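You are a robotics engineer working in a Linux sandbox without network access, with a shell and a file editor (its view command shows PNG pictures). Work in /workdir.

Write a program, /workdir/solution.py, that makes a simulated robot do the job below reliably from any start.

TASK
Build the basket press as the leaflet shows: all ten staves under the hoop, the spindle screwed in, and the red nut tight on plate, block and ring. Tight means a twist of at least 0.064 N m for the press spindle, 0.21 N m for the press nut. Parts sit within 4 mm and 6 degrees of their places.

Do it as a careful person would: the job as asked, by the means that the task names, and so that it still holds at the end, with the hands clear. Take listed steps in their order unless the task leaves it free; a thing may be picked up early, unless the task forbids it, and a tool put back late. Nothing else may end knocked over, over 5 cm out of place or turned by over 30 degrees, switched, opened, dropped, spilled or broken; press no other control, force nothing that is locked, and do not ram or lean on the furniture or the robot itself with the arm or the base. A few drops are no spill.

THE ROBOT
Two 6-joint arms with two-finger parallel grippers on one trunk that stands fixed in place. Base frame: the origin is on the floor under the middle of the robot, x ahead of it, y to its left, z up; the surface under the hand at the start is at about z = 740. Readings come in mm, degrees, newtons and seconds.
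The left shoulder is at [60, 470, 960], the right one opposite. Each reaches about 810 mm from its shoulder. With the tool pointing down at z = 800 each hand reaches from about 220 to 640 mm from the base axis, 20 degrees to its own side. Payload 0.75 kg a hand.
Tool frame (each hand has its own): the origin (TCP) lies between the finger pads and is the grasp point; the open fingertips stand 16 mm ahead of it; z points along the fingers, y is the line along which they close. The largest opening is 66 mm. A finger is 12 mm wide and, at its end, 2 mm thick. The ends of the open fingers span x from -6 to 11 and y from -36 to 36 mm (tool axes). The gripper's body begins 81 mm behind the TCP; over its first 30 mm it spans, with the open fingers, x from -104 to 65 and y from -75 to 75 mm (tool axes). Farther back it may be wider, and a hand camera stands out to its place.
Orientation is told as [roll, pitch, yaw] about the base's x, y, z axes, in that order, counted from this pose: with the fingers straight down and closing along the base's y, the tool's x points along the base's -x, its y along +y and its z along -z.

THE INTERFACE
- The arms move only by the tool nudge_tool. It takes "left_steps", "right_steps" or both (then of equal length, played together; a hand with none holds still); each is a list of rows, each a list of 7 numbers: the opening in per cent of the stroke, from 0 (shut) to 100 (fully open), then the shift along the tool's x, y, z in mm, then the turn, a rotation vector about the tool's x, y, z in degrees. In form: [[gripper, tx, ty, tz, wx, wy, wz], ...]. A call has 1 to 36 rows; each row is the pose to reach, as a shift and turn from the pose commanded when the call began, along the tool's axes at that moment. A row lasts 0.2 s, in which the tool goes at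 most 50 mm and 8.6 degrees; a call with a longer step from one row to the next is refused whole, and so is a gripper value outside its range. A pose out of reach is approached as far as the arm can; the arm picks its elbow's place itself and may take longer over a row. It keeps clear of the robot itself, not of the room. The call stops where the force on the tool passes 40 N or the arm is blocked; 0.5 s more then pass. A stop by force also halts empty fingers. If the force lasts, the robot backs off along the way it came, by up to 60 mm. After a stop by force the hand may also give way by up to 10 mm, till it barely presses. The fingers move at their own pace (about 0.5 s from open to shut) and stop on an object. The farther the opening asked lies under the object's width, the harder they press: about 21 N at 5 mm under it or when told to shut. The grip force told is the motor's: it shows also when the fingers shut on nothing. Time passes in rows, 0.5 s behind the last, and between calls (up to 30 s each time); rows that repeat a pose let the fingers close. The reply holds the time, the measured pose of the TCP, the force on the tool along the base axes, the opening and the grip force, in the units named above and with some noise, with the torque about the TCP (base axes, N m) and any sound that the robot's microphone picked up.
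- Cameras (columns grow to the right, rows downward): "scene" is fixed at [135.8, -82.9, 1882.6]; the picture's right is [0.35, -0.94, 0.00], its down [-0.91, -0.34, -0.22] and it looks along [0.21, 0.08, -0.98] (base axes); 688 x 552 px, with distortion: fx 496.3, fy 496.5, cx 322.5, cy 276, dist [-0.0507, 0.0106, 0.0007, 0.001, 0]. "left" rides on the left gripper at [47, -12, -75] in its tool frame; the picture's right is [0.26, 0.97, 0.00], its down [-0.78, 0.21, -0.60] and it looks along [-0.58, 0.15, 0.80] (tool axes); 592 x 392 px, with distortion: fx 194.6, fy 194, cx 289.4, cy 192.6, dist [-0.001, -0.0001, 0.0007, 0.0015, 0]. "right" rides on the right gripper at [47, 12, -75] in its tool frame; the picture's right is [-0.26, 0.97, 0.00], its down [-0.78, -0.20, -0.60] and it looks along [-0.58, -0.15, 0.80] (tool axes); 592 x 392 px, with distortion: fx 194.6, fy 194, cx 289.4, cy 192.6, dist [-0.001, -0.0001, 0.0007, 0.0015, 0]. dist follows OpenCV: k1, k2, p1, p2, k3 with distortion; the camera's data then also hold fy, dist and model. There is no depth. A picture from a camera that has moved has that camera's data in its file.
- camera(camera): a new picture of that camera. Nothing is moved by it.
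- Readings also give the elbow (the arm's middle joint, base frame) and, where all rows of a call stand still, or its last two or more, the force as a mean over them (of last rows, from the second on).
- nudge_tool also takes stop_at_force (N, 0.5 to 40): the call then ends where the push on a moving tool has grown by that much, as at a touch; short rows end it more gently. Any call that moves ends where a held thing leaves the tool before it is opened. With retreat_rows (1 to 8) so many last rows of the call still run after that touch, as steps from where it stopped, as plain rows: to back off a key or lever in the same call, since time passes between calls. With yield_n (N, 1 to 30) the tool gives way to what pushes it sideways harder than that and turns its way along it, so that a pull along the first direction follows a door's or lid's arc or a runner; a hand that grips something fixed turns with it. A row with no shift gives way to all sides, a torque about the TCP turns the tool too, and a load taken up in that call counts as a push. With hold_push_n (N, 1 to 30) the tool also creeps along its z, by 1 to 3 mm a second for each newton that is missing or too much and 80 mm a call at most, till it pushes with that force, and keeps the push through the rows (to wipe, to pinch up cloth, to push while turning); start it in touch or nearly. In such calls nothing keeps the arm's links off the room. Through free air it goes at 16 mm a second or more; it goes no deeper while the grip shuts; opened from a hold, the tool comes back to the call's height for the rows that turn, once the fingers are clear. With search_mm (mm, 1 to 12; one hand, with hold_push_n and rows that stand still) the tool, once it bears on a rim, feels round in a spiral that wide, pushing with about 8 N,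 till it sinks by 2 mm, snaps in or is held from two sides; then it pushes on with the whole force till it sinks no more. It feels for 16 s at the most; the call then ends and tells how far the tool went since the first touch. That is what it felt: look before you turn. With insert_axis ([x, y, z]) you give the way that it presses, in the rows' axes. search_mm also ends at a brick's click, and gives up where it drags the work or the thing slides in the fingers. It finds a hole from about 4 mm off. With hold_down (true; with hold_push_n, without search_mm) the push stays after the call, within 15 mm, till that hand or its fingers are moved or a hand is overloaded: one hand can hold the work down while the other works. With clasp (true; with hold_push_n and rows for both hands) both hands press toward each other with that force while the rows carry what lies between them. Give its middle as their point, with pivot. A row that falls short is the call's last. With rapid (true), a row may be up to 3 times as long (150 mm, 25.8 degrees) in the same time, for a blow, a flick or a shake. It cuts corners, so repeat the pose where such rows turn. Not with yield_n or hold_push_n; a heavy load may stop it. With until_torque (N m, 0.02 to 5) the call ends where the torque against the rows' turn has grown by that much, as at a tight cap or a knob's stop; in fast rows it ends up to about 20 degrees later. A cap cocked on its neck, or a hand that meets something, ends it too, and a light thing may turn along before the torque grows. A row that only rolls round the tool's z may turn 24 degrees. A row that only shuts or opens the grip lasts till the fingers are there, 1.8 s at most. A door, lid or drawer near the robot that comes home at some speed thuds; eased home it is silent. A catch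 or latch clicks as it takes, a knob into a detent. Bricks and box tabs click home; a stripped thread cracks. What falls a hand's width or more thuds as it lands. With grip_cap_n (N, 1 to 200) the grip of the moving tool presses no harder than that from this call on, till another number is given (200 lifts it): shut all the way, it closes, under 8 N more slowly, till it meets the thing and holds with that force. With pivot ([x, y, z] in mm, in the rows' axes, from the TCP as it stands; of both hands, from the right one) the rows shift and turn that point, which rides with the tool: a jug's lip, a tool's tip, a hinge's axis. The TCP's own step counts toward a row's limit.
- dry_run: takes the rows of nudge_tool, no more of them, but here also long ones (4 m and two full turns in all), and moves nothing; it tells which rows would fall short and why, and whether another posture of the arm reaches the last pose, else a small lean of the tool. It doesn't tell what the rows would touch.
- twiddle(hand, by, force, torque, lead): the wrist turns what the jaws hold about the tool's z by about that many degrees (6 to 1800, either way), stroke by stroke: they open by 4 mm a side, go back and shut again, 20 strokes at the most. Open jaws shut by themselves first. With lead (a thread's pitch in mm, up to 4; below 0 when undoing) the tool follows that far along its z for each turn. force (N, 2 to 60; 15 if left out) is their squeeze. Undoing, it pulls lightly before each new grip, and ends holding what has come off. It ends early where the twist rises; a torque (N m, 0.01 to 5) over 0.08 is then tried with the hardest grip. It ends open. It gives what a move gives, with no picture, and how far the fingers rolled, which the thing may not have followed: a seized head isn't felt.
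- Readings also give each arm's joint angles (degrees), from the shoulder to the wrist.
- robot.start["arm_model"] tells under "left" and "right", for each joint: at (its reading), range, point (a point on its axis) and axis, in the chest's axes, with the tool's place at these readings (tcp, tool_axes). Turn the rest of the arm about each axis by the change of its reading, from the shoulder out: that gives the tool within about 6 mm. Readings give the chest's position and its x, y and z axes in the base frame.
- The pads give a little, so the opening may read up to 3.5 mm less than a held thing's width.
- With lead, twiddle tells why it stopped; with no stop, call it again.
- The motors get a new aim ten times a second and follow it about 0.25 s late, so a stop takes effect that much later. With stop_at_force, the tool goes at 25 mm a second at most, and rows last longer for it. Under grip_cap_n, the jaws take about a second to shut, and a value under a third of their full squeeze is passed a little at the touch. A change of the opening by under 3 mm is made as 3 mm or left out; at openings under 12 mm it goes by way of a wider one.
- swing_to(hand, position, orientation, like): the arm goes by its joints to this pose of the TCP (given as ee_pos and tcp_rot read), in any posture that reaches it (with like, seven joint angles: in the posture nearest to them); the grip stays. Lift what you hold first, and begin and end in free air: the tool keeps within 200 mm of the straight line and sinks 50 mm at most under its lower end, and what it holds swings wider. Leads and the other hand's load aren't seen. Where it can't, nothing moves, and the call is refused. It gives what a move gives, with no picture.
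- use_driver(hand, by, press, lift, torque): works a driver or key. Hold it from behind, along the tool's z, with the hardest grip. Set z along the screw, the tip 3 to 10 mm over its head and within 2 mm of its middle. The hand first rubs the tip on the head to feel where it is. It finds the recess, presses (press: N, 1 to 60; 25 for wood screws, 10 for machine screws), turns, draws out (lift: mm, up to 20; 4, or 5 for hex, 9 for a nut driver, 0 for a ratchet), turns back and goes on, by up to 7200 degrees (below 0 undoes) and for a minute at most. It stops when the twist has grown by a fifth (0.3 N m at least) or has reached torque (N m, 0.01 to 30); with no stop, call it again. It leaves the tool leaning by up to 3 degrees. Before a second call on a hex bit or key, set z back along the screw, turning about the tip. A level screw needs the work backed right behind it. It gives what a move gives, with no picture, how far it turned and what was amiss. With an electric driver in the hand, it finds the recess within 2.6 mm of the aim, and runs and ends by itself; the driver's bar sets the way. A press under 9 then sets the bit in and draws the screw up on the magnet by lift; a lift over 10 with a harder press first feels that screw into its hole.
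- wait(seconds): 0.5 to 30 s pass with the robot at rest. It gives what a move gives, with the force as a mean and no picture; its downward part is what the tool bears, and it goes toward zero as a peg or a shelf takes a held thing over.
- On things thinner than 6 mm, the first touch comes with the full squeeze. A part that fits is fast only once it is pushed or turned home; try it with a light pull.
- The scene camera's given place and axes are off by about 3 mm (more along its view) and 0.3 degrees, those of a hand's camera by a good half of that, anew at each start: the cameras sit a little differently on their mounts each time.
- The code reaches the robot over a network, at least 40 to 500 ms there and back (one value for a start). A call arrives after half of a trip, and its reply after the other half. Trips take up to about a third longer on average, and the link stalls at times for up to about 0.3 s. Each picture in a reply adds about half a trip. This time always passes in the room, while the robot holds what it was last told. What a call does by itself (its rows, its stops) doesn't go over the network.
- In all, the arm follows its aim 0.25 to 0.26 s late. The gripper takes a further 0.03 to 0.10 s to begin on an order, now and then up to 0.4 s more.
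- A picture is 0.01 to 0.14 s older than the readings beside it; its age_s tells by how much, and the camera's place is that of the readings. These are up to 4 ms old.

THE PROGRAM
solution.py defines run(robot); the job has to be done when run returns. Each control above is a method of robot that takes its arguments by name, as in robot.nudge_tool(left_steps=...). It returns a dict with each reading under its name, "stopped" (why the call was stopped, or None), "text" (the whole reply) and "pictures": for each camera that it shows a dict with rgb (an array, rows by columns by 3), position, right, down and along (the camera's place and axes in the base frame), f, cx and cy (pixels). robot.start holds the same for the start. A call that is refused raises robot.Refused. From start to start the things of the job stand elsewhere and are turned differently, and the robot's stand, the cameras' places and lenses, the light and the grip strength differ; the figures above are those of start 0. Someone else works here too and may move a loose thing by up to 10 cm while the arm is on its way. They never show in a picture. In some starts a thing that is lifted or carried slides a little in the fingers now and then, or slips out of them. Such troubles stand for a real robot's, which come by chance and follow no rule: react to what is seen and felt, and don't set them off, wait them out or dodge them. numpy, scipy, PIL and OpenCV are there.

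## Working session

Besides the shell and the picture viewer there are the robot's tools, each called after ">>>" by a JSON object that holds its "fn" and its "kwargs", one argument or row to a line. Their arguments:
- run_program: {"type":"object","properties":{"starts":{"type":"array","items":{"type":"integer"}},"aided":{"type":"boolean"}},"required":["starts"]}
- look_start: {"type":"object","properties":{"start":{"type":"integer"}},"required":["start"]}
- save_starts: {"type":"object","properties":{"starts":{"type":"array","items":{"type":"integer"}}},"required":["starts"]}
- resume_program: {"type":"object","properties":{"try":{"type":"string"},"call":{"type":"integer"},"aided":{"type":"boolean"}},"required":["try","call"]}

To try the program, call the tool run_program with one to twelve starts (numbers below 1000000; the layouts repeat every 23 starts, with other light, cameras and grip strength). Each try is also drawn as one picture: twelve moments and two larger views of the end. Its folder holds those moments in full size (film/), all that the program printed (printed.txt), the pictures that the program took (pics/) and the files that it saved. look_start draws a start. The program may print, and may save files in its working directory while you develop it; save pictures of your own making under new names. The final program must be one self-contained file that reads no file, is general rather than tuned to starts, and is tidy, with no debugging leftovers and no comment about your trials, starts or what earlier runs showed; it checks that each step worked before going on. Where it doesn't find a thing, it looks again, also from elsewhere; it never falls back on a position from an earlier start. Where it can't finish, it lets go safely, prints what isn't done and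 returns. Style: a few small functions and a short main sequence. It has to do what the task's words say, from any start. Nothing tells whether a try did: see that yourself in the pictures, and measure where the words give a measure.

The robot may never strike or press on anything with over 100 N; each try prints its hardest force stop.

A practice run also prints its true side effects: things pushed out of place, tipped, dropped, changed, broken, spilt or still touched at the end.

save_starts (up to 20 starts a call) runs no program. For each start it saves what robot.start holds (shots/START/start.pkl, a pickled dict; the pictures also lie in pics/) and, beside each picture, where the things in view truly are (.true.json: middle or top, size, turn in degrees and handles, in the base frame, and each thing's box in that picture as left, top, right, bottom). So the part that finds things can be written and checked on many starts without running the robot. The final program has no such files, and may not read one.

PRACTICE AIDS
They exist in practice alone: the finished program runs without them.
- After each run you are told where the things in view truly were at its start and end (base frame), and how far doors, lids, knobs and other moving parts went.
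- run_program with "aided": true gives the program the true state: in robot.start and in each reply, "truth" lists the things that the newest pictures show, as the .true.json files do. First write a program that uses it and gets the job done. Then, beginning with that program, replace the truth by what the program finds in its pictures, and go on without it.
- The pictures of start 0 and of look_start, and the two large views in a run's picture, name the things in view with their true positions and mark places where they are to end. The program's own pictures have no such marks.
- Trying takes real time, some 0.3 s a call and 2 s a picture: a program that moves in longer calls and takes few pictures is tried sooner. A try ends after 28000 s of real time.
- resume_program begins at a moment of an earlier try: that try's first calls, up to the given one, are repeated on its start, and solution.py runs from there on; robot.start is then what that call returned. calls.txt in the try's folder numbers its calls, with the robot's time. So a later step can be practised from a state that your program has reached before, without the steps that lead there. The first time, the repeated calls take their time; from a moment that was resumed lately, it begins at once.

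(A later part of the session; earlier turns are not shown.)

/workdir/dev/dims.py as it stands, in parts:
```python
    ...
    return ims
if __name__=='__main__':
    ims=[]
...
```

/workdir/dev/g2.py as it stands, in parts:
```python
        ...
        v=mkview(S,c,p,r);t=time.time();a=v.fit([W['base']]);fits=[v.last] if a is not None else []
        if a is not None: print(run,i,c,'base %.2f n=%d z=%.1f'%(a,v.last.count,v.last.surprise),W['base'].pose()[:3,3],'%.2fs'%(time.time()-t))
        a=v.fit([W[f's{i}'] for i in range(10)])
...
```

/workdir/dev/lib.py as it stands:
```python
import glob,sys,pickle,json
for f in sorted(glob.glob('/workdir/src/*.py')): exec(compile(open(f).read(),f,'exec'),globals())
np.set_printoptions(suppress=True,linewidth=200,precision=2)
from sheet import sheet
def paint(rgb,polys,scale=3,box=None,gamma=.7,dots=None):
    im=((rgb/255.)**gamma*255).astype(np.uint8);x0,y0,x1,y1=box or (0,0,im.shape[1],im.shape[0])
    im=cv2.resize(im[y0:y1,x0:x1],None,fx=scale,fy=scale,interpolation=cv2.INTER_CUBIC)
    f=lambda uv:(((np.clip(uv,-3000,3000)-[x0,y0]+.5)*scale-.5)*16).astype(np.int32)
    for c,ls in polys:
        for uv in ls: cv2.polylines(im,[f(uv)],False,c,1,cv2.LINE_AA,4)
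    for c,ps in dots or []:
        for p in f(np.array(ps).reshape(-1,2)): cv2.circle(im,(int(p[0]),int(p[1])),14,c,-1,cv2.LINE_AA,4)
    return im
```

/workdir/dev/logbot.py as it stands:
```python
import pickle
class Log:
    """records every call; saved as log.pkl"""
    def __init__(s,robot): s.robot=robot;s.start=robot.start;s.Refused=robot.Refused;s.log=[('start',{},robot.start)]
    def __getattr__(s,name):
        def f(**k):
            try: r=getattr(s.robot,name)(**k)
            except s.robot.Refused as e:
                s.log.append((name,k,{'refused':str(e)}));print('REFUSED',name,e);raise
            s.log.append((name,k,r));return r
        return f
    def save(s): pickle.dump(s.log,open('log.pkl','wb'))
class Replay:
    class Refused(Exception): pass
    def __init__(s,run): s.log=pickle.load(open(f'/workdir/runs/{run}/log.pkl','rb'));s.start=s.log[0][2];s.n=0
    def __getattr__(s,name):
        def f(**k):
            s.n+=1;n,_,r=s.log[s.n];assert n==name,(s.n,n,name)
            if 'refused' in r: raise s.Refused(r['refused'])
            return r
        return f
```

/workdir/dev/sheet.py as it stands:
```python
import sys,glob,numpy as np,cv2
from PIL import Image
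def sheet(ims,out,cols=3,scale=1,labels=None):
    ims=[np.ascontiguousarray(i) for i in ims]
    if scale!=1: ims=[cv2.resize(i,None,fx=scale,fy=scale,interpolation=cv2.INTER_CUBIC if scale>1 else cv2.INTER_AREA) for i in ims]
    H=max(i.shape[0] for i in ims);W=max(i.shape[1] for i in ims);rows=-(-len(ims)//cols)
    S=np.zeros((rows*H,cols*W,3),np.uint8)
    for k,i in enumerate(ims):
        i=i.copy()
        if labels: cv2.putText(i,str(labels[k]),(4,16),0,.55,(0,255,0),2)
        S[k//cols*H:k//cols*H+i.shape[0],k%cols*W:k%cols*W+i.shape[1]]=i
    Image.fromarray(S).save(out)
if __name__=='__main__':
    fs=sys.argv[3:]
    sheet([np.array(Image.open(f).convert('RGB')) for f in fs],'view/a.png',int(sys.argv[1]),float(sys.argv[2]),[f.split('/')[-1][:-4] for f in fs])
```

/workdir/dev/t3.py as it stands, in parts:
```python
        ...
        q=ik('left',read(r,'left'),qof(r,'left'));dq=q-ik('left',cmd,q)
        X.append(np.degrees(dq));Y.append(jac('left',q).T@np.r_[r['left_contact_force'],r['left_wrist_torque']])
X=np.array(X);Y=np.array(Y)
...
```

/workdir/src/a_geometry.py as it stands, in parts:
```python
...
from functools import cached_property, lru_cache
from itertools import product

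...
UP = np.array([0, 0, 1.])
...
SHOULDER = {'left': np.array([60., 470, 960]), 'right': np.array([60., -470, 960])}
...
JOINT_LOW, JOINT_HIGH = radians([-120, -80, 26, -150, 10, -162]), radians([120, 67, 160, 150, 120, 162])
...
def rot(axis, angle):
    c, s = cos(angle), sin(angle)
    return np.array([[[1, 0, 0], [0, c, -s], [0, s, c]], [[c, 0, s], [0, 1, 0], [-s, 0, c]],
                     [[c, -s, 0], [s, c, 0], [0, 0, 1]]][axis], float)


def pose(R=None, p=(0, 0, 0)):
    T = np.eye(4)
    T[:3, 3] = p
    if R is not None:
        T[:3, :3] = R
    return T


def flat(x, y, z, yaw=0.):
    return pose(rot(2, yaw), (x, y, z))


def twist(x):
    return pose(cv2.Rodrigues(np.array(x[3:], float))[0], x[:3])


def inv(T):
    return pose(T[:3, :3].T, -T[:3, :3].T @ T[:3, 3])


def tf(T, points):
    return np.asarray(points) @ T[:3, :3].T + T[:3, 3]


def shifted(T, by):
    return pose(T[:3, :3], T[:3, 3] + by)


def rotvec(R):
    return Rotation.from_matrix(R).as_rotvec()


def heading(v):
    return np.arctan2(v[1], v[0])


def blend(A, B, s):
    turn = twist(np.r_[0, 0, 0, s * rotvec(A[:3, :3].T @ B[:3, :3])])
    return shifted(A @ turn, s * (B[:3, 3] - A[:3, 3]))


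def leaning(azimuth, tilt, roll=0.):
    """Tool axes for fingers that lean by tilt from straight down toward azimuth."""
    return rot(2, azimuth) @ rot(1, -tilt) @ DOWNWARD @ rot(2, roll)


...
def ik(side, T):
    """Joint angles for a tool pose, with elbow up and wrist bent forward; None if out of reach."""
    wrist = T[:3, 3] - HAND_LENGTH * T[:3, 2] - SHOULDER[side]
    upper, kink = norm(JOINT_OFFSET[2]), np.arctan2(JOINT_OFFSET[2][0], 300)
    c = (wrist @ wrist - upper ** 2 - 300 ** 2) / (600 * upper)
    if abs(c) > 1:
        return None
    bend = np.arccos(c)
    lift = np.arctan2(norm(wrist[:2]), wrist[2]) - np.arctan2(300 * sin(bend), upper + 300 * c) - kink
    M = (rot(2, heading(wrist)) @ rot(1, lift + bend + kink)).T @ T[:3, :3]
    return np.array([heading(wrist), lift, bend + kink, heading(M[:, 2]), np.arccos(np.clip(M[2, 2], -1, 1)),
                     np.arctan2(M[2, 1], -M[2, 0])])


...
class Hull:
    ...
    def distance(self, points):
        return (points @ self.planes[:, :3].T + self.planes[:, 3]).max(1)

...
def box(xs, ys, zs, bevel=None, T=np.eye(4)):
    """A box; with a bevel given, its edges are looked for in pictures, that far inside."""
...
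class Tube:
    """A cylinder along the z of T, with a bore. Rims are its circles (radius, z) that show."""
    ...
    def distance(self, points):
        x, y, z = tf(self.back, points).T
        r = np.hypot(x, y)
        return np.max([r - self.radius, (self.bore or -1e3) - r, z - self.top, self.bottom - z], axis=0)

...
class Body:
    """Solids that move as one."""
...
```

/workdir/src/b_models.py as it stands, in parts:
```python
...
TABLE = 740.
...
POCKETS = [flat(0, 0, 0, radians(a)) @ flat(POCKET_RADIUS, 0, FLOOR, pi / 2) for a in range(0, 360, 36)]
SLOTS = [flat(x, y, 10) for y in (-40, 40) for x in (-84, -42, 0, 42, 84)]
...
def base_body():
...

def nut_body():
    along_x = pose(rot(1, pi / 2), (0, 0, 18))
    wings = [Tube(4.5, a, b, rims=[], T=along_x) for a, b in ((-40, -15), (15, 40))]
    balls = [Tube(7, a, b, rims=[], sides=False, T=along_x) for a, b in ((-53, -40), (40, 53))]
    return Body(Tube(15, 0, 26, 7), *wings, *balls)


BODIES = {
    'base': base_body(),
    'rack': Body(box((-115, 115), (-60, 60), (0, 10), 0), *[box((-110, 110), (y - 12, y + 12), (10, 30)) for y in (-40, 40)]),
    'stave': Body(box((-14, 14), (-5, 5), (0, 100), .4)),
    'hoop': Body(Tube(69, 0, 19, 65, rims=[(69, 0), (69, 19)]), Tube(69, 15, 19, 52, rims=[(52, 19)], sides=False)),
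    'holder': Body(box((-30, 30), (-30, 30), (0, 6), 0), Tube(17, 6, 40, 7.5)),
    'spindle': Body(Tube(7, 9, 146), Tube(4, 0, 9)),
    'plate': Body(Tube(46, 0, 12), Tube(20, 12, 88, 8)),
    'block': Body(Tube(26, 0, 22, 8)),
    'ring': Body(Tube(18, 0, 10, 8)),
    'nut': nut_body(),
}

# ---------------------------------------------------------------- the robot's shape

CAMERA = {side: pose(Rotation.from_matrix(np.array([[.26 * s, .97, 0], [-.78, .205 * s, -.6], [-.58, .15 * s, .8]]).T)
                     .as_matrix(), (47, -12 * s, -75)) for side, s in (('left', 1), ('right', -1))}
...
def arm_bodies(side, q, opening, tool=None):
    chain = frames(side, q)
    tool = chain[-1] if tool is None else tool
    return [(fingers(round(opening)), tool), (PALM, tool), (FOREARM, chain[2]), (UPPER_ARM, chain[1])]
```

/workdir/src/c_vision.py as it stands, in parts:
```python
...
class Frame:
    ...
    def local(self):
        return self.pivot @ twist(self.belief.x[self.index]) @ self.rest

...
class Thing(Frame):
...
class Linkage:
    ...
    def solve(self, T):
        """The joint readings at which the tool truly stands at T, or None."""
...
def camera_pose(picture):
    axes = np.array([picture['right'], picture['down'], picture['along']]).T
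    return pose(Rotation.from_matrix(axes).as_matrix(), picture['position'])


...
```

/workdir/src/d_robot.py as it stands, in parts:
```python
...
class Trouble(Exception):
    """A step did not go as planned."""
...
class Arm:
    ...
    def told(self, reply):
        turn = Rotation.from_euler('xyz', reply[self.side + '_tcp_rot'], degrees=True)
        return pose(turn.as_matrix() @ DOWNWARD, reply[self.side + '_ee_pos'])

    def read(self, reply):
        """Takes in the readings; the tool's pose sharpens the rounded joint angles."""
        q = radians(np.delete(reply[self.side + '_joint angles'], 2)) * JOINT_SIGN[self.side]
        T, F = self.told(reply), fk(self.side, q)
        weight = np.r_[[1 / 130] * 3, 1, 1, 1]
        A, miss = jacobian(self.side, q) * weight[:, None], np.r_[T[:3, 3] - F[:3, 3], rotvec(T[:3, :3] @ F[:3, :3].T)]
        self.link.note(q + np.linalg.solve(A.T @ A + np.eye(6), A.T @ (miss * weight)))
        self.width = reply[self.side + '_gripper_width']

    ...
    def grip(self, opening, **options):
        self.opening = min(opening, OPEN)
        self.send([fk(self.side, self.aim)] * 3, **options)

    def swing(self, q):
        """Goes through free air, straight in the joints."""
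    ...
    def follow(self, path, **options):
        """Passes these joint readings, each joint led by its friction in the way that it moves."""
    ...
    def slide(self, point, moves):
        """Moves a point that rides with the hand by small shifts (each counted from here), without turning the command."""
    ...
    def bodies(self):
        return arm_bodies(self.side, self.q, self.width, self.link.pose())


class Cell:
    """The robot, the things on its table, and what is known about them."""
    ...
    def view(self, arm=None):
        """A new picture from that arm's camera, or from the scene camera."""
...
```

View /workdir/view/a.png

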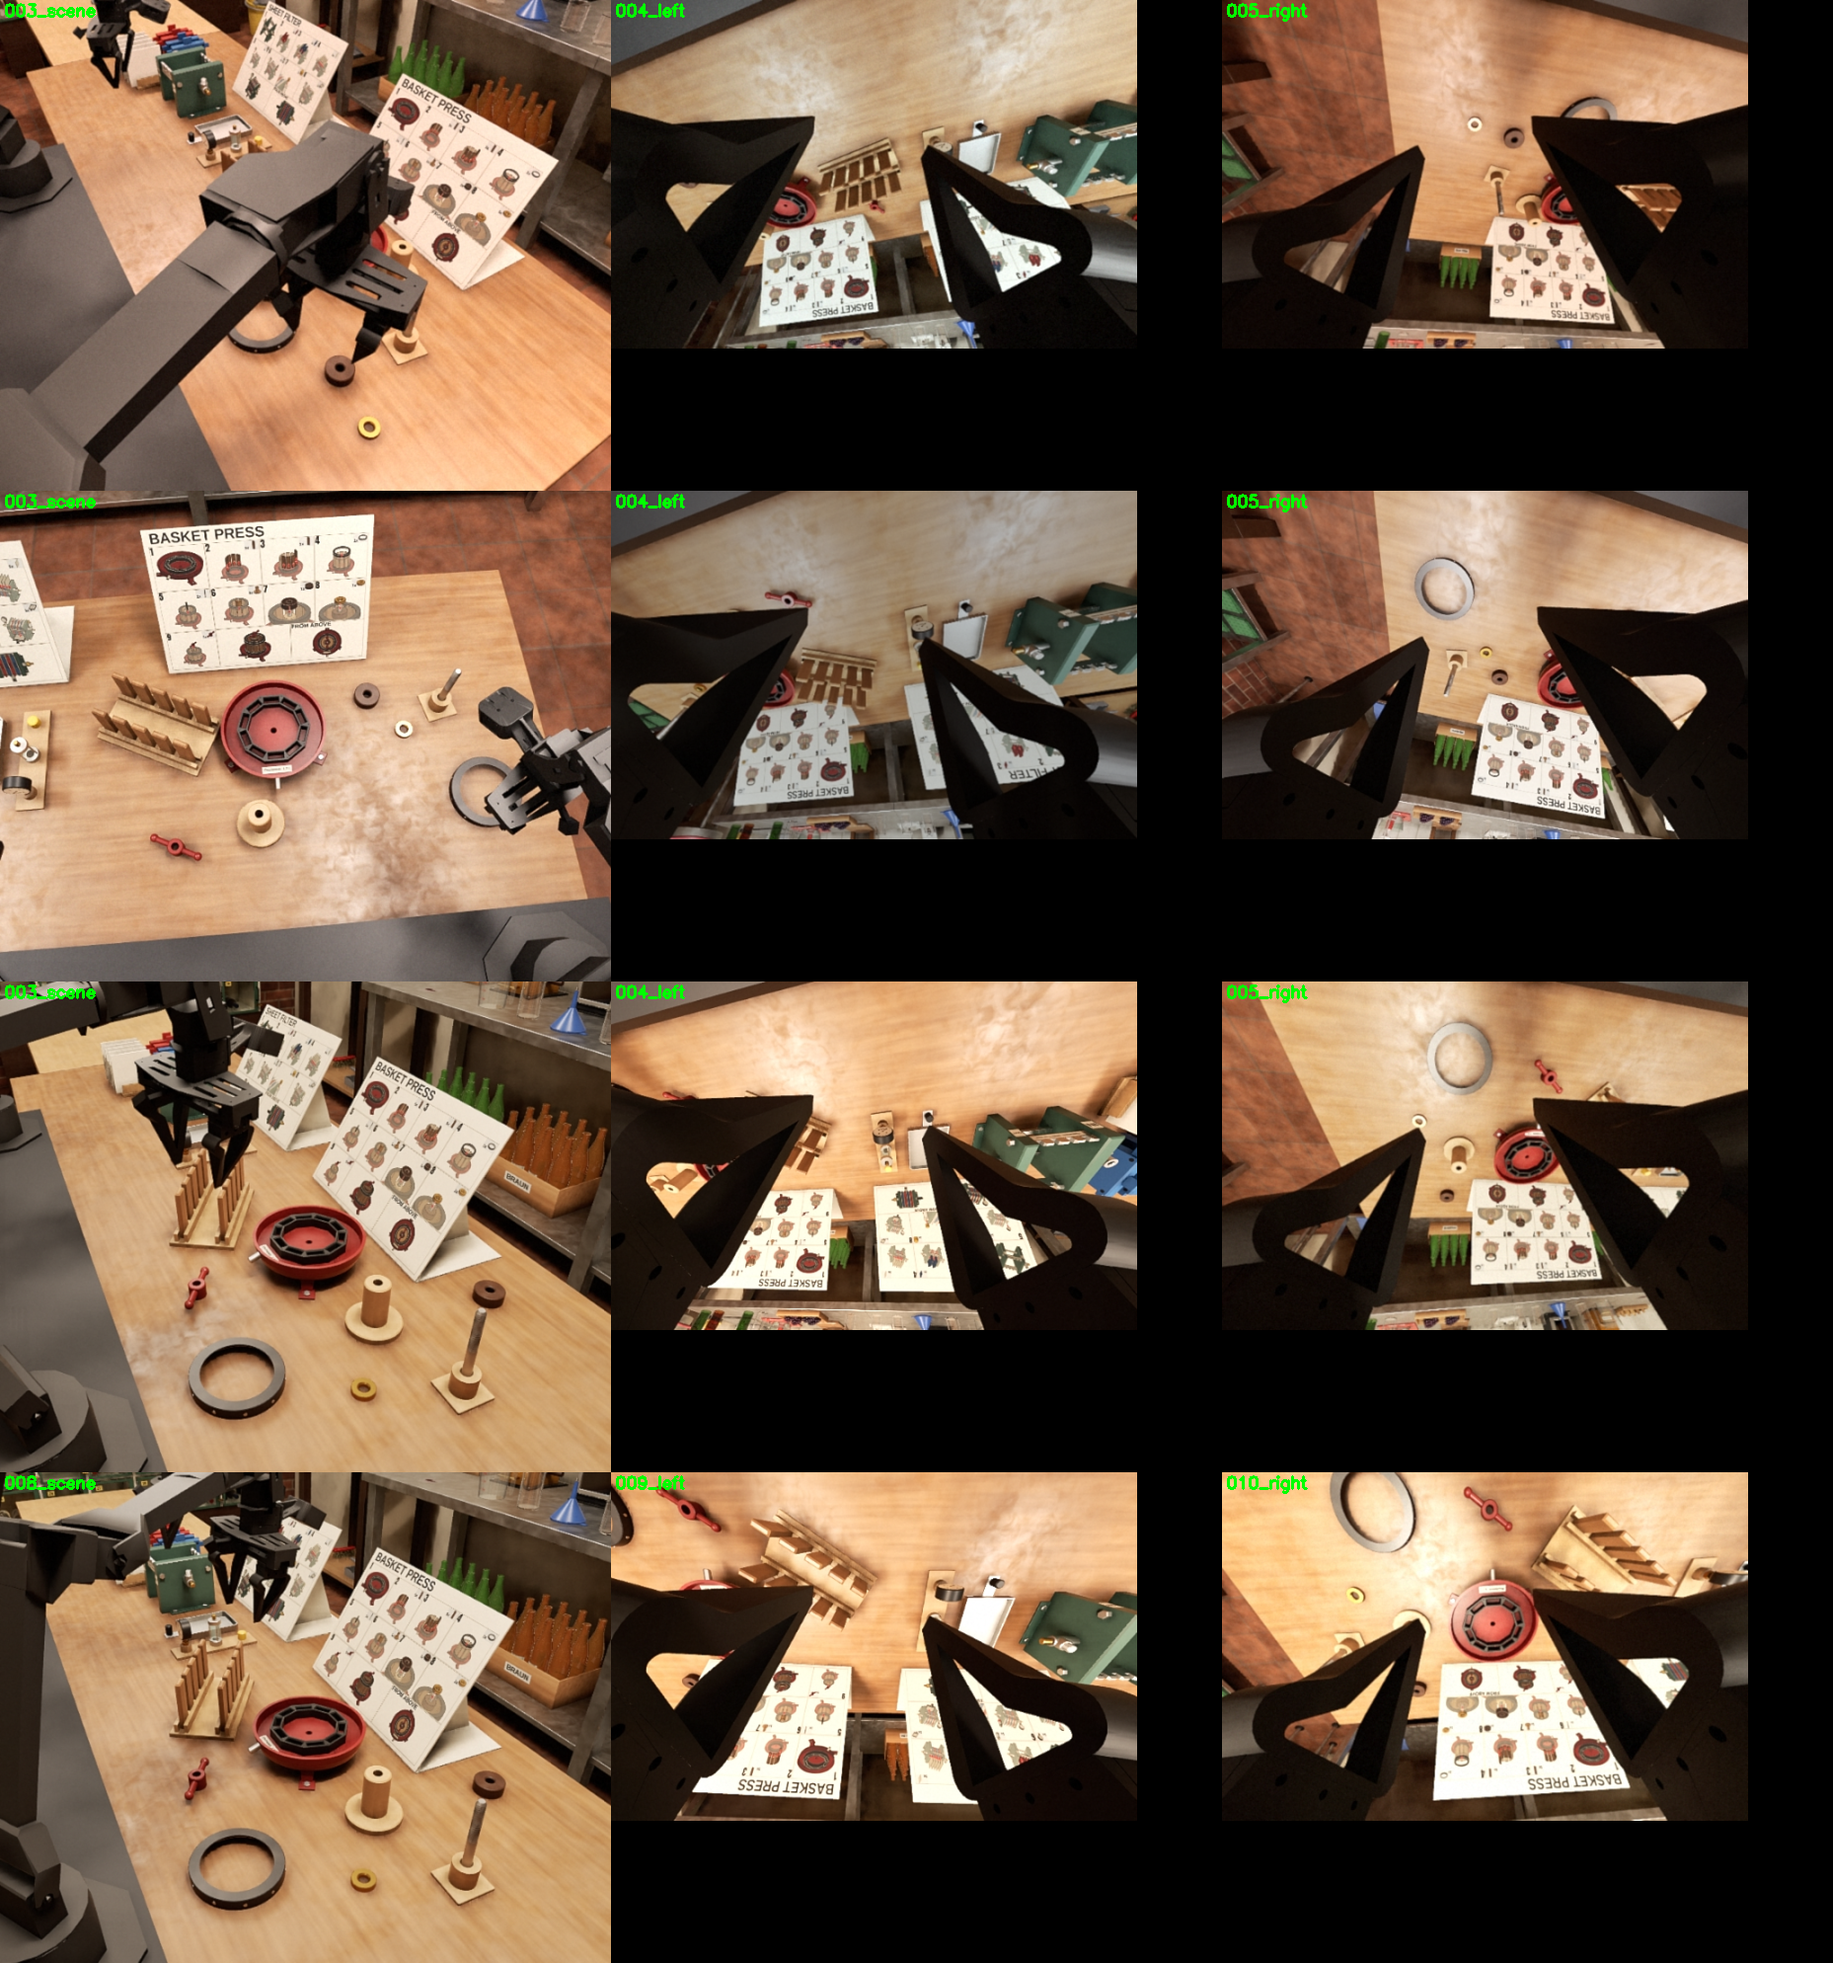

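```bash
cd /workdir && python3 - <<'E'
s=open('src/b_models.py').read()
old=s[s.index("def nut_body():"):s.index("# ---------------------------------------------------------------- the robot's shape")]
new='''def nut_body():
    across = pose(rot(1, pi / 2), (0, 0, 19))
    wings = [Tube(4.2, a, b, rims=[], T=across) for a, b in ((-40, -15), (15, 40))]
    balls = [Tube(7, a, b, rims=[], sides=False, T=across) for a, b in ((-53, -40), (40, 53))]
    return Body(Tube(15, 0, 26, 7, rims=[(14.5, 0), (14.3, 26), (7, 26)]), *wings, *balls)


BODIES = {
    'base': base_body(),
    'rack': Body(box((-115, 115), (-60, 60), (0, 10), 0), *[box((-110, 110), (y - 12, y + 12), (10, 28)) for y in (-40, 40)]),
    'stave': Body(box((-14, 14), (-5, 5), (0, 100), .4)),
    'hoop': Body(Tube(68.2, 0, 19, 64.5, rims=[(68.1, 0), (68.1, 19)]), Tube(68.2, 15, 19, 52.4, rims=[(52.4, 19)], sides=False)),
    'holder': Body(box((-32, 32), (-32, 32), (0, 6), 0), Tube(18, 6, 40, 8, rims=[(18, 6), (18, 40), (8, 40)])),
    'spindle': Body(Tube(7, 9, 142, rims=[(7, 9)]), Tube(4, 0, 9, rims=[(4, 0)]), Tube(5, 142, 146, rims=[(4.5, 146)], sides=False)),
    'plate': Body(Tube(46, 0, 10), Tube(20, 10, 88, 7.5, rims=[(20, 10), (19.5, 87.5), (7.2, 88)])),
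    'block': Body(Tube(26, 0, 22, 7.6, rims=[(25.6, .3), (25.4, 21.6), (8.3, 21.6)])),
    'ring': Body(Tube(18, 0, 10, 7.8, rims=[(17.8, .2), (17.6, 9.8), (9.8, 10), (7.8, 1)])),
    'nut': nut_body(),
}

'''
s=s.replace(old,new)
old=s[s.index("CAMERA = {"):s.index("PALM = ")]
new='''PAD, TIP = (-4, 10), 16           # the ends of the fingers along the tool's x and z
FINGER = np.array([*product(PAD, (0, 2.5), [TIP + .5]), (21, 2, -38), (21, 19, -38), *product((-23, 24), (2, 26), [-57])])
'''
s=s.replace(old,new)
open('src/b_models.py','w').write(s)
s=open('src/a_geometry.py').read()
s=s.replace("from itertools import product","from itertools import pairwise, product")
s=s.replace('''def heading(v):''','''def unit(v):
    return v / norm(v)


def heading(v):''')
open('src/a_geometry.py','w').write(s)
E
cat > src/e_plan.py <<'E'
# ---------------------------------------------------------------- free space

ROOMY = 18.                       # the gap kept while swinging


class Space:
    """What one arm has to keep clear of, as things stand now."""

    def __init__(self, cell, arm, with_other=True):
        self.arm, other = arm, cell.other(arm)
        solids = [(t.body, t.pose(), 0) for t in cell.things if t is not arm.held] + [(b, T, 0) for b, T in cell.fences]
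        solids += [(b, T, 12) for b, T in other.bodies() if with_other]
        self.solids = [(b, inv(T), tf(T, b.cloud), pad) for b, T, pad in solids]
        self.centres = np.array([tf(T, b.middle) for b, T, _ in solids])
        self.radii = np.array([b.radius + pad for b, _, pad in solids])

    def gap(self, q, opening, load=None):
        """The least gap, up to ROOMY, at these readings; load is a (body, pose in the hand)."""
        tool, gap = self.arm.link.pose(q), ROOMY
        for body, T in arm_bodies(self.arm.side, q, opening, tool) + ([(load[0], tool @ load[1])] if load else []):
            cloud, back = tf(T, body.cloud), inv(T)
            gap = min(gap, cloud[:, 2].min() - TABLE)
            for i in np.flatnonzero(norm(self.centres - tf(T, body.middle), axis=1) < self.radii + body.radius + gap):
                other, to_other, points, pad = self.solids[i]
                gap = min(other.distance(tf(to_other, cloud), gap + pad), body.distance(tf(back, points), gap + pad)) - pad
        return gap

    def way_out(self, T, opening, load=None, shortest=24):
        """The straight shift that takes the hand from T into the open with most room to spare, or None."""
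        q = self.arm.link.solve(T)
        if q is None:
            return None
        floor, home = min(self.gap(q, opening, load) - .7, 4), heading(SHOULDER[self.arm.side] - T[:3, 3])
        ways = [UP, -T[:3, 2]] + [rot(2, home + radians(a)) @ rot(1, radians(t)) @ UP
                                  for t, a in product((25, 55, 80), (0, 50, -50, 100, -100, 180))]
        best, least = None, np.inf
        for k, way in enumerate(ways):
            cost = 60. * (k > 1)
            for length in (6, 12, 24, 36, 50, 65, 80, 100, 120, 145):
                q = self.arm.link.solve(shifted(T, length * way))
                gap = -np.inf if q is None else self.gap(q, opening, load)
                cost += (ROOMY - gap) ** 2 + 10
                if gap < floor or cost > least:
                    break
                if gap >= ROOMY - 2 and length >= shortest:
                    best, least = length * way, cost
                    break
        return best

    def passable(self, a, b, opening, load, floor):
        steps = int(abs(b - a) @ [600, 600, 500, 200, 300, 110] / 22) + 2
        return all(self.gap(q, opening, load) >= floor for q in np.linspace(a, b, steps)[1:-1])

    def route(self, a, b, opening, load=None):
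        """Stops between which the arm can swing from a to b, or None."""
        floor = min(self.gap(a, opening, load), self.gap(b, opening, load), ROOMY) - 3
        raised = np.array([0, -1., 0, 0, 0, 0])
        routes = [[a + i * raised] * (i > 0) + [b + j * raised] * (j > 0) + [b]
                  for i, j in sorted(product((0, .15, .35), repeat=2), key=sum)]
        for stops in routes + [stops[:-2] + [REST[self.arm.side]] + stops[-2:] for stops in routes[::-1]]:
            if all(self.passable(p, q, opening, load, floor) for p, q in pairwise([a] + stops)):
                return stops
        return None


REST = {side: ik(side, pose(leaning(0, 0), (270, y, 1090))) for side, y in (('left', 400), ('right', -400))}

# ---------------------------------------------------------------- grips

Grip = namedtuple('Grip', 'tool width spread cost')


def pinch(azimuth, tilt, low, level, y=0.):
    """Tool pose whose finger ends reach down to low and lie squarely on the part's axis at the height level."""
    slope, rise, R = np.tan(abs(tilt)) + 1e-6, level - low, leaning(azimuth, tilt)
    behind, ahead = min(rise * slope, 14), np.clip(min(rise / slope, 14 / cos(tilt) - rise * slope), 0, 14)
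    forward = np.copysign(1, tilt) * np.array([cos(azimuth), sin(azimuth), 0])
    return pose(R, (0, y, low) - forward * (ahead - behind) / 2 - R @ (PAD[tilt >= 0], 0, TIP))


def family(width, spread, low, level, cost=0., azimuth=0., y=0., tilts=range(-60, 71, 10)):
    """Grips that differ in tilt; a positive tilt keeps the camera under the fingers, where it sees the part."""
    return [Grip(pinch(azimuth, radians(t), low, level, y), width, spread, cost + ((t - 20) / 25) ** 2 + 2 * (t < 0))
            for t in tilts]


GRIPS = {
    'stave': (family(10, 20, 78, 89) + family(10, 20, 86, 93, 1)
              + family(28, 35, 80, 90, 1, pi / 2) + family(28, 35, 87, 93, 1.5, pi / 2)),
    'hoop': [g for y in (60.3, -60.3) for g in family(16, 26, 3, 15, y=y, tilts=range(-60, 71, 15))],
    'spindle': family(14, 30, 112, 128, tilts=range(0, 81, 10)),
    'plate': family(40, 56, 62, 75) + family(40, 56, 73, 81, 1),
    'block': family(52, OPEN, 5, 13),
    'ring': family(36, 50, 3, 7),
    'nut': family(30, 44, 5, 14),
}


def turns(count):
    return [flat(0, 0, 0, 2 * pi * i / count) for i in range(count)]


def strain(q):
    """How awkward a posture is: elbow nearly straight, wrist nearly straight, or a joint near its stop."""
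    near = np.maximum(radians(20) - np.minimum(q - JOINT_LOW, JOINT_HIGH - q), 0)
    return (near ** 2).sum() / radians(10) ** 2 + (q[3] / radians(70)) ** 2


def cramp(gap):
    return np.inf if gap < 1.2 else (max(0, 7 - gap) / 2) ** 2
E
cat > dev/exp.py <<'E'
from lib import *
from logbot import Log
import time
F=None
def say(*a):
    global F
    if F is None: F=open('o.txt','w')
    print(*a,file=F,flush=True)
def setup0(robot):
    c=Cell(robot);W={};c.fences=[]
    def add(n,kind,T,s,parent=None): W[n]=Thing(c.belief,kind);W[n].put(T,s,parent);c.things.append(W[n])
    st=lambda xy,yaw:[xy,xy,.2,.1,.1,yaw]
    add('base','base',flat(543.3,37.4,740),st(1,2))
    add('rack','rack',flat(443,256,740,radians(-91)),st(.5,.3))
    for i,S in enumerate(SLOTS): add(f's{i}','stave',S,[.3,.3,.1,.3,.2,.3],W['rack'])
    for k,x,y,a in (('hoop',598,-126,0),('plate',739,-366,0),('block',306,-347,0),('ring',333,-151,0),('nut',407,50,49),('holder',482,-315,-93)): add(k,k,flat(x,y,740,radians(a)),st(.5,.5))
    add('spindle','spindle',flat(0,0,6),[.2,.2,.1,.2,.2,.1],W['holder'])
    return c,W
def travel(c,arm,q):
    load=(arm.held.body,arm.held.local()) if arm.held else None
    stops=Space(c,arm).route(arm.q,q,arm.width,load)
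    if stops is None: raise Trouble('no route')
    for q in stops: arm.swing(q)
def line(arm,T,step=10):
    A=arm.link.pose();n=int(max(norm(T[:3,3]-A[:3,3])/step,norm(rotvec(A[:3,:3].T@T[:3,:3]))/.06))+1
    path=[arm.link.solve(blend(A,T,(i+1)/n)) for i in range(n)]
    if any(q is None for q in path): raise Trouble('out of reach')
    arm.follow(path)
def aimed(arm,target,azimuth,tilt,distance,roll=0):
    "tool pose whose camera sees target in the free part of its picture"
    R=leaning(azimuth,tilt,roll);ray=R@rot(1,-radians(13))@UP
    return pose(R,np.array(target)-distance*ray-R@arm.mount[:3,3])
N=[0]
def fit(v,things,tag,box=None,**k):
    s=v.fit(things,**k)
    if s is None: say('  fit',tag,'none');return s
    f=v.last;say('  fit',tag,'%.2f n=%d z=%.1f'%(s,f.count,f.surprise),[round(float(f.found[f.owner==i].mean()),2) if (f.owner==i).any() else None for i in range(len(things))] if len(things)<5 else '')
    c=f.uv[f.owner==0].mean(0) if (f.owner==0).any() else f.uv.mean(0);h,w=v.image.shape[:2]
    x0=int(np.clip(c[0]-110,0,w-220));y0=int(np.clip(c[1]-100,0,h-200))
    N[0]+=1;cv2.imwrite('f%03d_%s.png'%(N[0],tag),paint(v.picture['rgb'],[],3,(x0,y0,x0+220,y0+200),.7,[((0,255,0),f.uv[f.found]),((255,0,255),f.uv[~f.found])])[...,::-1])
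    return s
def err(A,B):
    "A seen from B: mm, degrees"
    E=inv(B)@A;return np.r_[E[:3,3],np.degrees(rotvec(E[:3,:3]))]
def calibrate(c,W):
    L,R=c.arms
    for a in (R,L): a.swing(REST[a.side])
    fit(c.view(),[W['base']],'scene')
    for a,az in ((R,45),(L,-40)):
        for t,d,da in ((25,330,0),(40,260,25)):
            q=a.link.solve(aimed(a,W['base'].pose()[:3,3]+[0,0,50],radians(az+da*np.sign(az)*-1),radians(t),d));travel(c,a,q)
            v=c.view(a);fit(v,[W['base']],'cal');fit(v,[W[f's{i}'] for i in range(10)],'calst')
        travel(c,a,REST[a.side])
def nudge_to(arm,point,goal,tol=.5,n=3,step=3):
    "point(): where the riding point is; goal: where it should be"
    for _ in range(n):
        e=goal-point()
        if norm(e*[1,1,.5])<tol: break
        k=int(norm(e)/step)+2;arm.slide(point(),[e*(i+1)/k for i in range(k)])
    return goal-point()
def pick(c,arm,thing,G,grip,rise,others=()):
    tool=lambda:thing.pose()@G
    sp=Space(c,arm);out=sp.way_out(tool(),grip.spread,None,40);say('pick out',out,'gap',sp.gap(arm.link.solve(tool()),grip.spread))
    arm.grip(grip.spread);travel(c,arm,arm.link.solve(shifted(tool(),out)))
    fit(c.view(arm),[thing,*others],'pre')
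    line(arm,shifted(tool(),unit(out)*4));fit(c.view(arm),[thing,*others],'near')
    say('  at',nudge_to(arm,lambda:arm.link.pose()[:3,3],tool()[:3,3],.7,2),err(arm.link.pose(),tool()))
    arm.grip(0);e=err(tool(),arm.link.pose());say('  width',arm.width,e)
    H=twist([e[0],0,e[2],0,radians(e[4]),0])@inv(G)
    thing.put(H,(1.2,.3,1.2,.5,1.5,.5),arm.link,pose(p=(3,0,8)));arm.held=thing
    line(arm,shifted(arm.link.pose(),rise*UP),6)
    load=(thing.body,thing.local());out=Space(c,arm).way_out(arm.link.pose(),arm.width,load);say('  lift out',out)
    line(arm,shifted(arm.link.pose(),out),15)
    fit(c.view(arm),[thing],'held');say('  inhand',err(thing.local()@G,np.eye(4)))
def release(c,arm,grip,parent,seat,sigma):
    thing=arm.held;arm.grip(grip.spread);arm.held=None;thing.put(seat,sigma,parent)
    out=Space(c,arm).way_out(arm.link.pose(),grip.spread,None,36);say('  leave',out);line(arm,shifted(arm.link.pose(),out))
E
cat > solution.py <<'E'
import sys;sys.path.insert(0,'/workdir/dev')
from exp import *
def stave(c,W,i,k,grip,t1,t2,off=(0,0)):
    L,R=c.arms;s=W[f's{i}'];base=W['base']
    pick(c,L,s,turns(2)[t1]@grip.tool,grip,26,[W[f's{j}'] for j in range(10) if j!=i and W[f's{j}'].parent is W['rack']])
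    seat=POCKETS[k]@turns(2)[t2]@turns(2)[t1];load=(s.body,s.local())
    tool=lambda h:shifted(base.pose()@seat,h*UP)@inv(s.local())
    out=Space(c,L).way_out(tool(26),L.width,load);say('place',k,'out',out)
    travel(c,L,L.link.solve(shifted(tool(26),out)));fit(c.view(L),[s,base],'far');line(L,tool(26))
    foot=lambda:s.pose()[:3,3];goal=lambda h:tf(base.pose()@seat,(*off,h))
    for h in (22,21):
        fit(c.view(L),[s,base],'hover');say('  err',err(s.pose(),base.pose()@seat))
        nudge_to(L,foot,goal(h))
    fit(c.view(L),[s,base],'hover');say('  err own',err(s.pose(),base.pose()@seat))
    x,P=c.belief.x.copy(),c.belief.P.copy();c.belief.P[np.ix_(s.index,s.index)]+=np.diag([2,2,2,.0002,.0002,.0002])
    fit(c.view(R),[s,base],'obs');say('  err obs',err(s.pose(),base.pose()@seat));c.belief.x,c.belief.P=x,P
    for h in (18,15,12,8,4,0,-3):
        nudge_to(L,foot,goal(h),.1,1);say('  down',h,err(s.pose(),base.pose()@seat))
    fit(c.view(L),[s,base],'in');say('  err own',err(s.pose(),base.pose()@seat))
    release(c,L,grip,base,seat,(.5,.5,1,1.5,1,1));fit(c.view(L),[s,base],'after');fit(c.view(R),[s,base],'afterobs');say('  final',err(s.pose(),base.pose()@seat))
def choose(c,W,i,k,gs):
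    L=c.arms[0];sp=Space(c,L,False);best=(1e9,)
    for g in gs:
        cs=[]
        for T in (W[f's{i}'].pose(),W['base'].pose()@POCKETS[k]):
            o=[]
            for t in (0,1):
                q=L.link.solve(T@turns(2)[t]@g.tool);q2=L.link.solve(shifted(T@turns(2)[t]@g.tool,30*UP))
                o.append((1e9 if q is None or q2 is None else strain(q2)+cramp(sp.gap(q,g.spread)),t))
            cs.append(min(o))
        if g.cost+cs[0][0]+cs[1][0]<best[0]: best=(g.cost+cs[0][0]+cs[1][0],g,cs[0][1],cs[1][1])
    say('choose',i,k,best[0],best[1].width,np.degrees(np.arccos(-best[1].tool[2,2])),best[1].tool[2,0]);return best[1:]
def run(robot):
    robot=Log(robot)
    try:
        c,W=setup0(robot);L,R=c.arms;calibrate(c,W)
        travel(c,L,L.link.solve(aimed(L,(745,70,930),radians(-20),radians(70),170)));c.view(L);travel(c,L,REST['left'])
        travel(c,R,R.link.solve(aimed(R,(543,37,810),radians(60),radians(45),230)))
        for i,k,off in ((0,9,(0,0)),(1,0,(0,0)),(2,1,(0,1.5)),(3,7,(1.5,0))): stave(c,W,i,k,*choose(c,W,i,k,GRIPS['stave']),off)
    finally: robot.save()
E
python3 -c "
import sys;sys.path.insert(0,'dev')
from lib import *
print(np.degrees(REST['left']),np.degrees(REST['right']));print(GRIPS['stave'][9].tool,GRIPS['stave'][6].tool)"
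```

```text
Traceback (most recent call last):
  File "<string>", line 3, in <module>
    from lib import *
  File "/workdir/dev/lib.py", line 2, in <module>
    for f in sorted(glob.glob('/workdir/src/*.py')): exec(compile(open(f).read(),f,'exec'),globals())
                                                     ~~~~^^^^^^^^^^^^^^^^^^^^^^^^^^^^^^^^^^^^^^^^^^^^
  File "/workdir/src/e_plan.py", line 88, in <module>
    'stave': (family(10, 20, 78, 89) + family(10, 20, 86, 93, 1)
              ~~~~~~^^^^^^^^^^^^^^^^
  File "/workdir/src/e_plan.py", line 83, in family
    return [Grip(pinch(azimuth, radians(t), low, level, y), width, spread, cost + ((t - 20) / 25) ** 2 + 2 * (t < 0))
                 ~~~~~^^^^^^^^^^^^^^^^^^^^^^^^^^^^^^^^^^^^
  File "/workdir/src/e_plan.py", line 78, in pinch
    return pose(R, (0, y, low) - forward * (ahead - behind) / 2 - R @ (PAD[tilt >= 0], 0, TIP))
                                                                       ~~~^^^^^^^^^^^
TypeError: tuple indices must be integers or slices, not numpy.bool
```

>>> {"fn": "run_program", "kwargs": {
  "starts": [0]
}}

```text
start 0: the program crashed; ended at 0 s after 0 calls; force stops 0; side effects: none; picture: runs/015_start0/film.png
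truly, at the start (base frame, mm): oak stave middle [404.0, 340.0, 800.0], turned -91.0 degrees; oak stave middle [404.0, 298.0, 800.0], turned -91.0 degrees; oak stave middle [403.0, 256.0, 800.0], turned -91.0 degrees; oak stave middle [403.0, 214.0, 800.0], turned -91.0 degrees; oak stave middle [402.0, 172.0, 800.0], turned -91.0 degrees; oak stave middle [484.0, 340.0, 800.0], turned -91.0 degrees; oak stave middle [484.0, 298.0, 800.0], turned -91.0 degrees; oak stave middle [483.0, 256.0, 800.0], turned -91.0 degrees; oak stave middle [483.0, 214.0, 800.0], turned -91.0 degrees; oak stave middle [482.0, 172.0, 800.0], turned -91.0 degrees; basket hoop middle [598.0, -126.0, 749.0], turned -75.0 degrees; press plate middle [739.0, -366.0, 784.0], turned -80.0 degrees; pressure block middle [306.0, -347.0, 751.0], turned -99.0 degrees; thrust ring middle [333.0, -151.0, 745.0], turned -152.0 degrees; press spindle middle [482.0, -315.0, 819.0], turned -93.0 degrees; press nut middle [407.0, 50.0, 753.0], turned 139.0 degrees
truly, at the end (base frame, mm): oak stave middle [404.0, 340.0, 800.0], turned -91.0 degrees; oak stave middle [404.0, 298.0, 800.0], turned -91.0 degrees; oak stave middle [403.0, 256.0, 800.0], turned -91.0 degrees; oak stave middle [403.0, 214.0, 800.0], turned -91.0 degrees; oak stave middle [402.0, 172.0, 800.0], turned -91.0 degrees; oak stave middle [484.0, 340.0, 800.0], turned -91.0 degrees; oak stave middle [484.0, 298.0, 800.0], turned -91.0 degrees; oak stave middle [483.0, 256.0, 800.0], turned -91.0 degrees; oak stave middle [483.0, 214.0, 800.0], turned -91.0 degrees; oak stave middle [482.0, 172.0, 800.0], turned -91.0 degrees; basket hoop middle [598.0, -126.0, 749.0], turned -75.0 degrees; press plate middle [739.0, -366.0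, 784.0], turned -80.0 degrees; pressure block middle [306.0, -347.0, 751.0], turned -99.0 degrees; thrust ring middle [333.0, -151.0, 745.0], turned -152.0 degrees; press spindle middle [482.0, -315.0, 819.0], turned -93.0 degrees; press nut middle [407.0, 50.0, 753.0], turned 139.0 degrees
Traceback (most recent call last):
  File "solution.py", line 2, in <module>
    from exp import *
  File "/workdir/dev/exp.py", line 1, in <module>
    from lib import *
  File "/workdir/dev/lib.py", line 2, in <module>
    for f in sorted(glob.glob('/workdir/src/*.py')): exec(compile(open(f).read(),f,'exec'),globals())
                                                     ~~~~^^^^^^^^^^^^^^^^^^^^^^^^^^^^^^^^^^^^^^^^^^^^
  File "/workdir/src/e_plan.py", line 88, in <module>
    'stave': (family(10, 20, 78, 89) + family(10, 20, 86, 93, 1)
              ~~~~~~^^^^^^^^^^^^^^^^
  File "/workdir/src/e_plan.py", line 83, in family
    return [Grip(pinch(azimuth, radians(t), low, level, y), width, spread, cost + ((t - 20) / 25) ** 2 + 2 * (t < 0))
                 ~~~~~^^^^^^^^^^^^^^^^^^^^^^^^^^^^^^^^^^^^
  File "/workdir/src/e_plan.py", line 78, in pinch
    return pose(R, (0, y, low) - forward * (ahead - behind) / 2 - R @ (PAD[tilt >= 0], 0, TIP))
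                                                                       ~~~^^^^^^^^^^^
TypeError: tuple indices must be integers or slices, not numpy.bool
```

```bash
cd /workdir && sed -i 's/PAD\[tilt >= 0\]/PAD[int(tilt >= 0)]/' src/e_plan.py && cat > dev/fake.py <<'E'
"kinematic stand-in: ideal play, blank pictures"
from lib import *
class Fake:
    class Refused(Exception): pass
    def __init__(s,start=0):
        s.start=r=pickle.load(open(f'/workdir/shots/{start}/start.pkl','rb'));s.q={};s.c={};s.w={};s.mount={};s.t=0;s.n=0;s.pics=0;s.hold=lambda h:10.
        for h in SHOULDER:
            s.q[h]=radians(np.delete(r[h+'_joint angles'],2))*JOINT_SIGN[h];s.c[h]=s.q[h]-sag(h,s.q[h])[0];s.w[h]=66.
            s.mount[h]=inv(fk(h,s.q[h]))@camera_pose(r['pictures'][h])
    def reply(s):
        r={'stopped':None,'text':'','time':s.t};s.n+=1
        for h in SHOULDER:
            T=fk(h,s.q[h]);r[h+'_ee_pos']=T[:3,3].tolist();r[h+'_tcp_rot']=Rotation.from_matrix(T[:3,:3]@DOWNWARD).as_euler('xyz',degrees=True).tolist()
            r[h+'_joint angles']=np.insert(np.degrees(s.q[h]*JOINT_SIGN[h]),2,0).tolist();r[h+'_gripper_width']=s.w[h];r[h+'_contact_force']=r[h+'_wrist_torque']=[0,0,0]
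        return r
    def go(s,h,T):
        c=ik(h,T)
        if c is None: print('FAKE: out of reach');return
        s.c[h]=c;m,b=sag(h,s.q[h]);m,b=sag(h,c+m);s.q[h]=np.clip(s.q[h],c+m-b,c+m+b)
    def swing_to(s,hand,position,orientation,like):
        s.go(hand,pose(Rotation.from_euler('xyz',orientation,degrees=True).as_matrix()@DOWNWARD,position));s.t+=2.2;return s.reply()
    def nudge_tool(s,left_steps=None,right_steps=None,**k):
        for h,rows in (('left',left_steps),('right',right_steps)):
            if rows:
                assert len(rows)<=36;json.dumps(rows);json.dumps(k);A=P=fk(h,s.c[h])
                for r in rows:
                    T=A@twist(np.r_[r[1:4],radians(r[4:])]);E=inv(P)@T;assert 0<=r[0]<=100
                    if norm(E[:3,3])>50 or norm(rotvec(E[:3,:3]))>radians(8.6): raise s.Refused('long row')
                    s.go(h,T);P=T;s.w[h]=r[0]*.66 if r[0]>0 else s.hold(h)
                s.t+=.2*len(rows)+.8
        return s.reply()
    def wait(s,seconds): s.t+=seconds;return s.reply()
    def camera(s,camera):
        p=dict(s.start['pictures'][camera]);p['rgb']=p['rgb']*0;s.pics+=1;s.t+=.4
        if camera!='scene':
            C=fk(camera,s.q[camera])@s.mount[camera];p.update(position=C[:3,3],right=C[:3,0],down=C[:3,1],along=C[:3,2])
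        return {'pictures':{camera:p}}
if __name__=='__main__':
    import runpy,os,time;os.makedirs('/tmp/fake',exist_ok=True);os.chdir('/tmp/fake');f=Fake(int(sys.argv[1]) if sys.argv[1:] else 0);t=time.time()
    runpy.run_path('/workdir/solution.py')['run'](f);print('calls',f.n,'pics',f.pics,'sim',f.t,'cpu',time.time()-t)
E
python3 dev/fake.py; grep -v "fit\|down" /tmp/fake/o.txt | head -40
```

```text
choose 0 9 7.921975335480159 28 40.00000000000001 -0.6427876096865393
pick out [ 0.  0. 50.] gap 3.4788351197343452
  at [0.01 0.49 0.36] [ 0.23 -0.49  0.28  0.11  0.04  0.  ]
  width 10.0 [-0.23  0.49 -0.28 -0.11 -0.04 -0.  ]
  lift out [-3.33  9.58 21.75]
  inhand [-0.23  0.   -0.28  0.   -0.04 -0.  ]
place 9 out [ 0.72 29.48 20.65]
  err [-0.29  0.12 26.27  0.06 -0.06  0.07]
  err [-0.12  0.13 22.25  0.05 -0.06  0.01]
  err own [-0.09  0.   21.    0.05 -0.06 -0.02]
  err obs [-0.09  0.   21.    0.05 -0.06 -0.02]
  err own [-0.3   0.05 -2.81 -0.37  0.01  0.05]
  leave [-61.83  44.84  92.55]
  final [0. 0. 0. 0. 0. 0.]
choose 1 0 12.30570692678966 10 70.0 -0.9396926207859083
pick out [ 0.  0. 50.] gap 4.886223737889679
  at [0.42 0.14 0.26] [ 0.19 -0.42  0.22 -0.01 -0.    0.02]
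  width 10.0 [-0.19  0.42 -0.22  0.01  0.   -0.02]
  lift out [-2.5   9.83 21.75]
  inhand [-0.19  0.   -0.22  0.    0.    0.  ]
place 0 out [ 0.   22.55  8.21]
  err [-0.04  0.25 26.24 -0.09 -0.06  0.04]
  err [-0.08  0.04 21.97 -0.3   0.04  0.06]
  err own [-0.08  0.04 21.97 -0.3   0.04  0.06]
  err obs [-0.08  0.04 21.97 -0.3   0.04  0.06]
  err own [-0.21  0.35 -2.8  -0.28  0.24 -0.17]
  leave NoneTraceback (most recent call last):
  File "/workdir/dev/fake.py", line 40, in <module>
    runpy.run_path('/workdir/solution.py')['run'](f);print('calls',f.n,'pics',f.pics,'sim',f.t,'cpu',time.time()-t)
    ~~~~~~~~~~~~~~~~~~~~~~~~~~~~~~~~~~~~~~~~~~~~~^^^
  File "/workdir/solution.py", line 39, in run
    for i,k,off in ((0,9,(0,0)),(1,0,(0,0)),(2,1,(0,1.5)),(3,7,(1.5,0))): stave(c,W,i,k,*choose(c,W,i,k,GRIPS['stave']),off)
                                                                          ~~~~~^^^^^^^^^^^^^^^^^^^^^^^^^^^^^^^^^^^^^^^^^^^^^
  File "/workdir/solution.py", line 20, in stave
    release(c,L,grip,base,seat,(.5,.5,1,1.5,1,1));fit(c.view(L),[s,base],'after');fit(c.view(R),[s,base],'afterobs');say('  final',err(s.pose(),base.pose()@seat))
    ~~~~~~~^^^^^^^^^^^^^^^^^^^^^^^^^^^^^^^^^^^^^^
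  File "/workdir/dev/exp.py", line 77, in release
    out=Space(c,arm).way_out(arm.link.pose(),grip.spread,None,36);say('  leave',out);line(arm,shifted(arm.link.pose(),out))
                                                                                              ~~~~~~~^^^^^^^^^^^^^^^^^^^^^
  File "/workdir/src/a_geometry.py", line 61, in shifted
    return pose(T[:3, :3], T[:3, 3] + by)
                           ~~~~~~~~~^~~~
TypeError: unsupported operand type(s) for +: 'float' and 'NoneType'
```

```bash
cd /workdir && sed -i 's/(543,37,810),radians(60),radians(45),230/(543,37,800),radians(80),radians(55),290/' solution.py && python3 dev/fake.py; grep  "choose\|out\|leave" /tmp/fake/o.txt | head -40
```

```text
choose 0 9 7.921975335480159 28 40.00000000000001 -0.6427876096865393
pick out [ 0.  0. 50.] gap 3.4788351197343452
  lift out [-3.33  9.58 21.75]
place 9 out [ 0.  0. 24.]
  leave [ 0.  0. 50.]
choose 1 0 12.305706926789597 10 70.0 -0.9396926207859083
pick out [ 0.  0. 50.] gap 4.886223737889736
  lift out [-2.5   9.83 21.75]
place 0 out [ 0.   22.55  8.21]
  leave NoneTraceback (most recent call last):
  File "/workdir/dev/fake.py", line 40, in <module>
    runpy.run_path('/workdir/solution.py')['run'](f);print('calls',f.n,'pics',f.pics,'sim',f.t,'cpu',time.time()-t)
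    ~~~~~~~~~~~~~~~~~~~~~~~~~~~~~~~~~~~~~~~~~~~~~^^^
  File "/workdir/solution.py", line 39, in run
    for i,k,off in ((0,9,(0,0)),(1,0,(0,0)),(2,1,(0,1.5)),(3,7,(1.5,0))): stave(c,W,i,k,*choose(c,W,i,k,GRIPS['stave']),off)
                                                                          ~~~~~^^^^^^^^^^^^^^^^^^^^^^^^^^^^^^^^^^^^^^^^^^^^^
  File "/workdir/solution.py", line 20, in stave
    release(c,L,grip,base,seat,(.5,.5,1,1.5,1,1));fit(c.view(L),[s,base],'after');fit(c.view(R),[s,base],'afterobs');say('  final',err(s.pose(),base.pose()@seat))
    ~~~~~~~^^^^^^^^^^^^^^^^^^^^^^^^^^^^^^^^^^^^^^
  File "/workdir/dev/exp.py", line 77, in release
    out=Space(c,arm).way_out(arm.link.pose(),grip.spread,None,36);say('  leave',out);line(arm,shifted(arm.link.pose(),out))
                                                                                              ~~~~~~~^^^^^^^^^^^^^^^^^^^^^
  File "/workdir/src/a_geometry.py", line 61, in shifted
    return pose(T[:3, :3], T[:3, 3] + by)
                           ~~~~~~~~~^~~~
TypeError: unsupported operand type(s) for +: 'float' and 'NoneType'
```

```bash
cd /workdir && sed -i "s/choose(c,W,i,k,GRIPS\['stave'\])/choose(c,W,i,k,[g for g in GRIPS['stave'] if g.tool[2,2]<-.6])/; s/((0,9,(0,0)),(1,0,(0,0)),(2,1,(0,1.5)),(3,7,(1.5,0)))/((0,9,(0,0)),(1,0,(0,0)),(2,2,(0,1.5)),(3,7,(1.5,0)),(4,5,(0,-2.5)))/" solution.py && python3 dev/fake.py; grep  "choose\|out\|leave" /tmp/fake/o.txt | head -40
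```

```text
choose 0 9 7.921975335480159 28 40.00000000000001 -0.6427876096865393
pick out [ 0.  0. 50.] gap 3.4788351197343452
  lift out [-3.33  9.58 21.75]
place 9 out [ 0.  0. 24.]
  leave [ 0.  0. 50.]Traceback (most recent call last):
  File "/workdir/dev/fake.py", line 40, in <module>
    runpy.run_path('/workdir/solution.py')['run'](f);print('calls',f.n,'pics',f.pics,'sim',f.t,'cpu',time.time()-t)
    ~~~~~~~~~~~~~~~~~~~~~~~~~~~~~~~~~~~~~~~~~~~~~^^^
  File "/workdir/solution.py", line 39, in run
    for i,k,off in ((0,9,(0,0)),(1,0,(0,0)),(2,2,(0,1.5)),(3,7,(1.5,0)),(4,5,(0,-2.5))): stave(c,W,i,k,*choose(c,W,i,k,[g for g in GRIPS['stave'] if g.tool[2,2]<-.6]),off)
                                                                                                        ~~~~~~^^^^^^^^^^^^^^^^^^^^^^^^^^^^^^^^^^^^^^^^^^^^^^^^^^^^^^^^
  File "/workdir/solution.py", line 32, in choose
    say('choose',i,k,best[0],best[1].width,np.degrees(np.arccos(-best[1].tool[2,2])),best[1].tool[2,0]);return best[1:]
                             ~~~~^^^
IndexError: tuple index out of range
```

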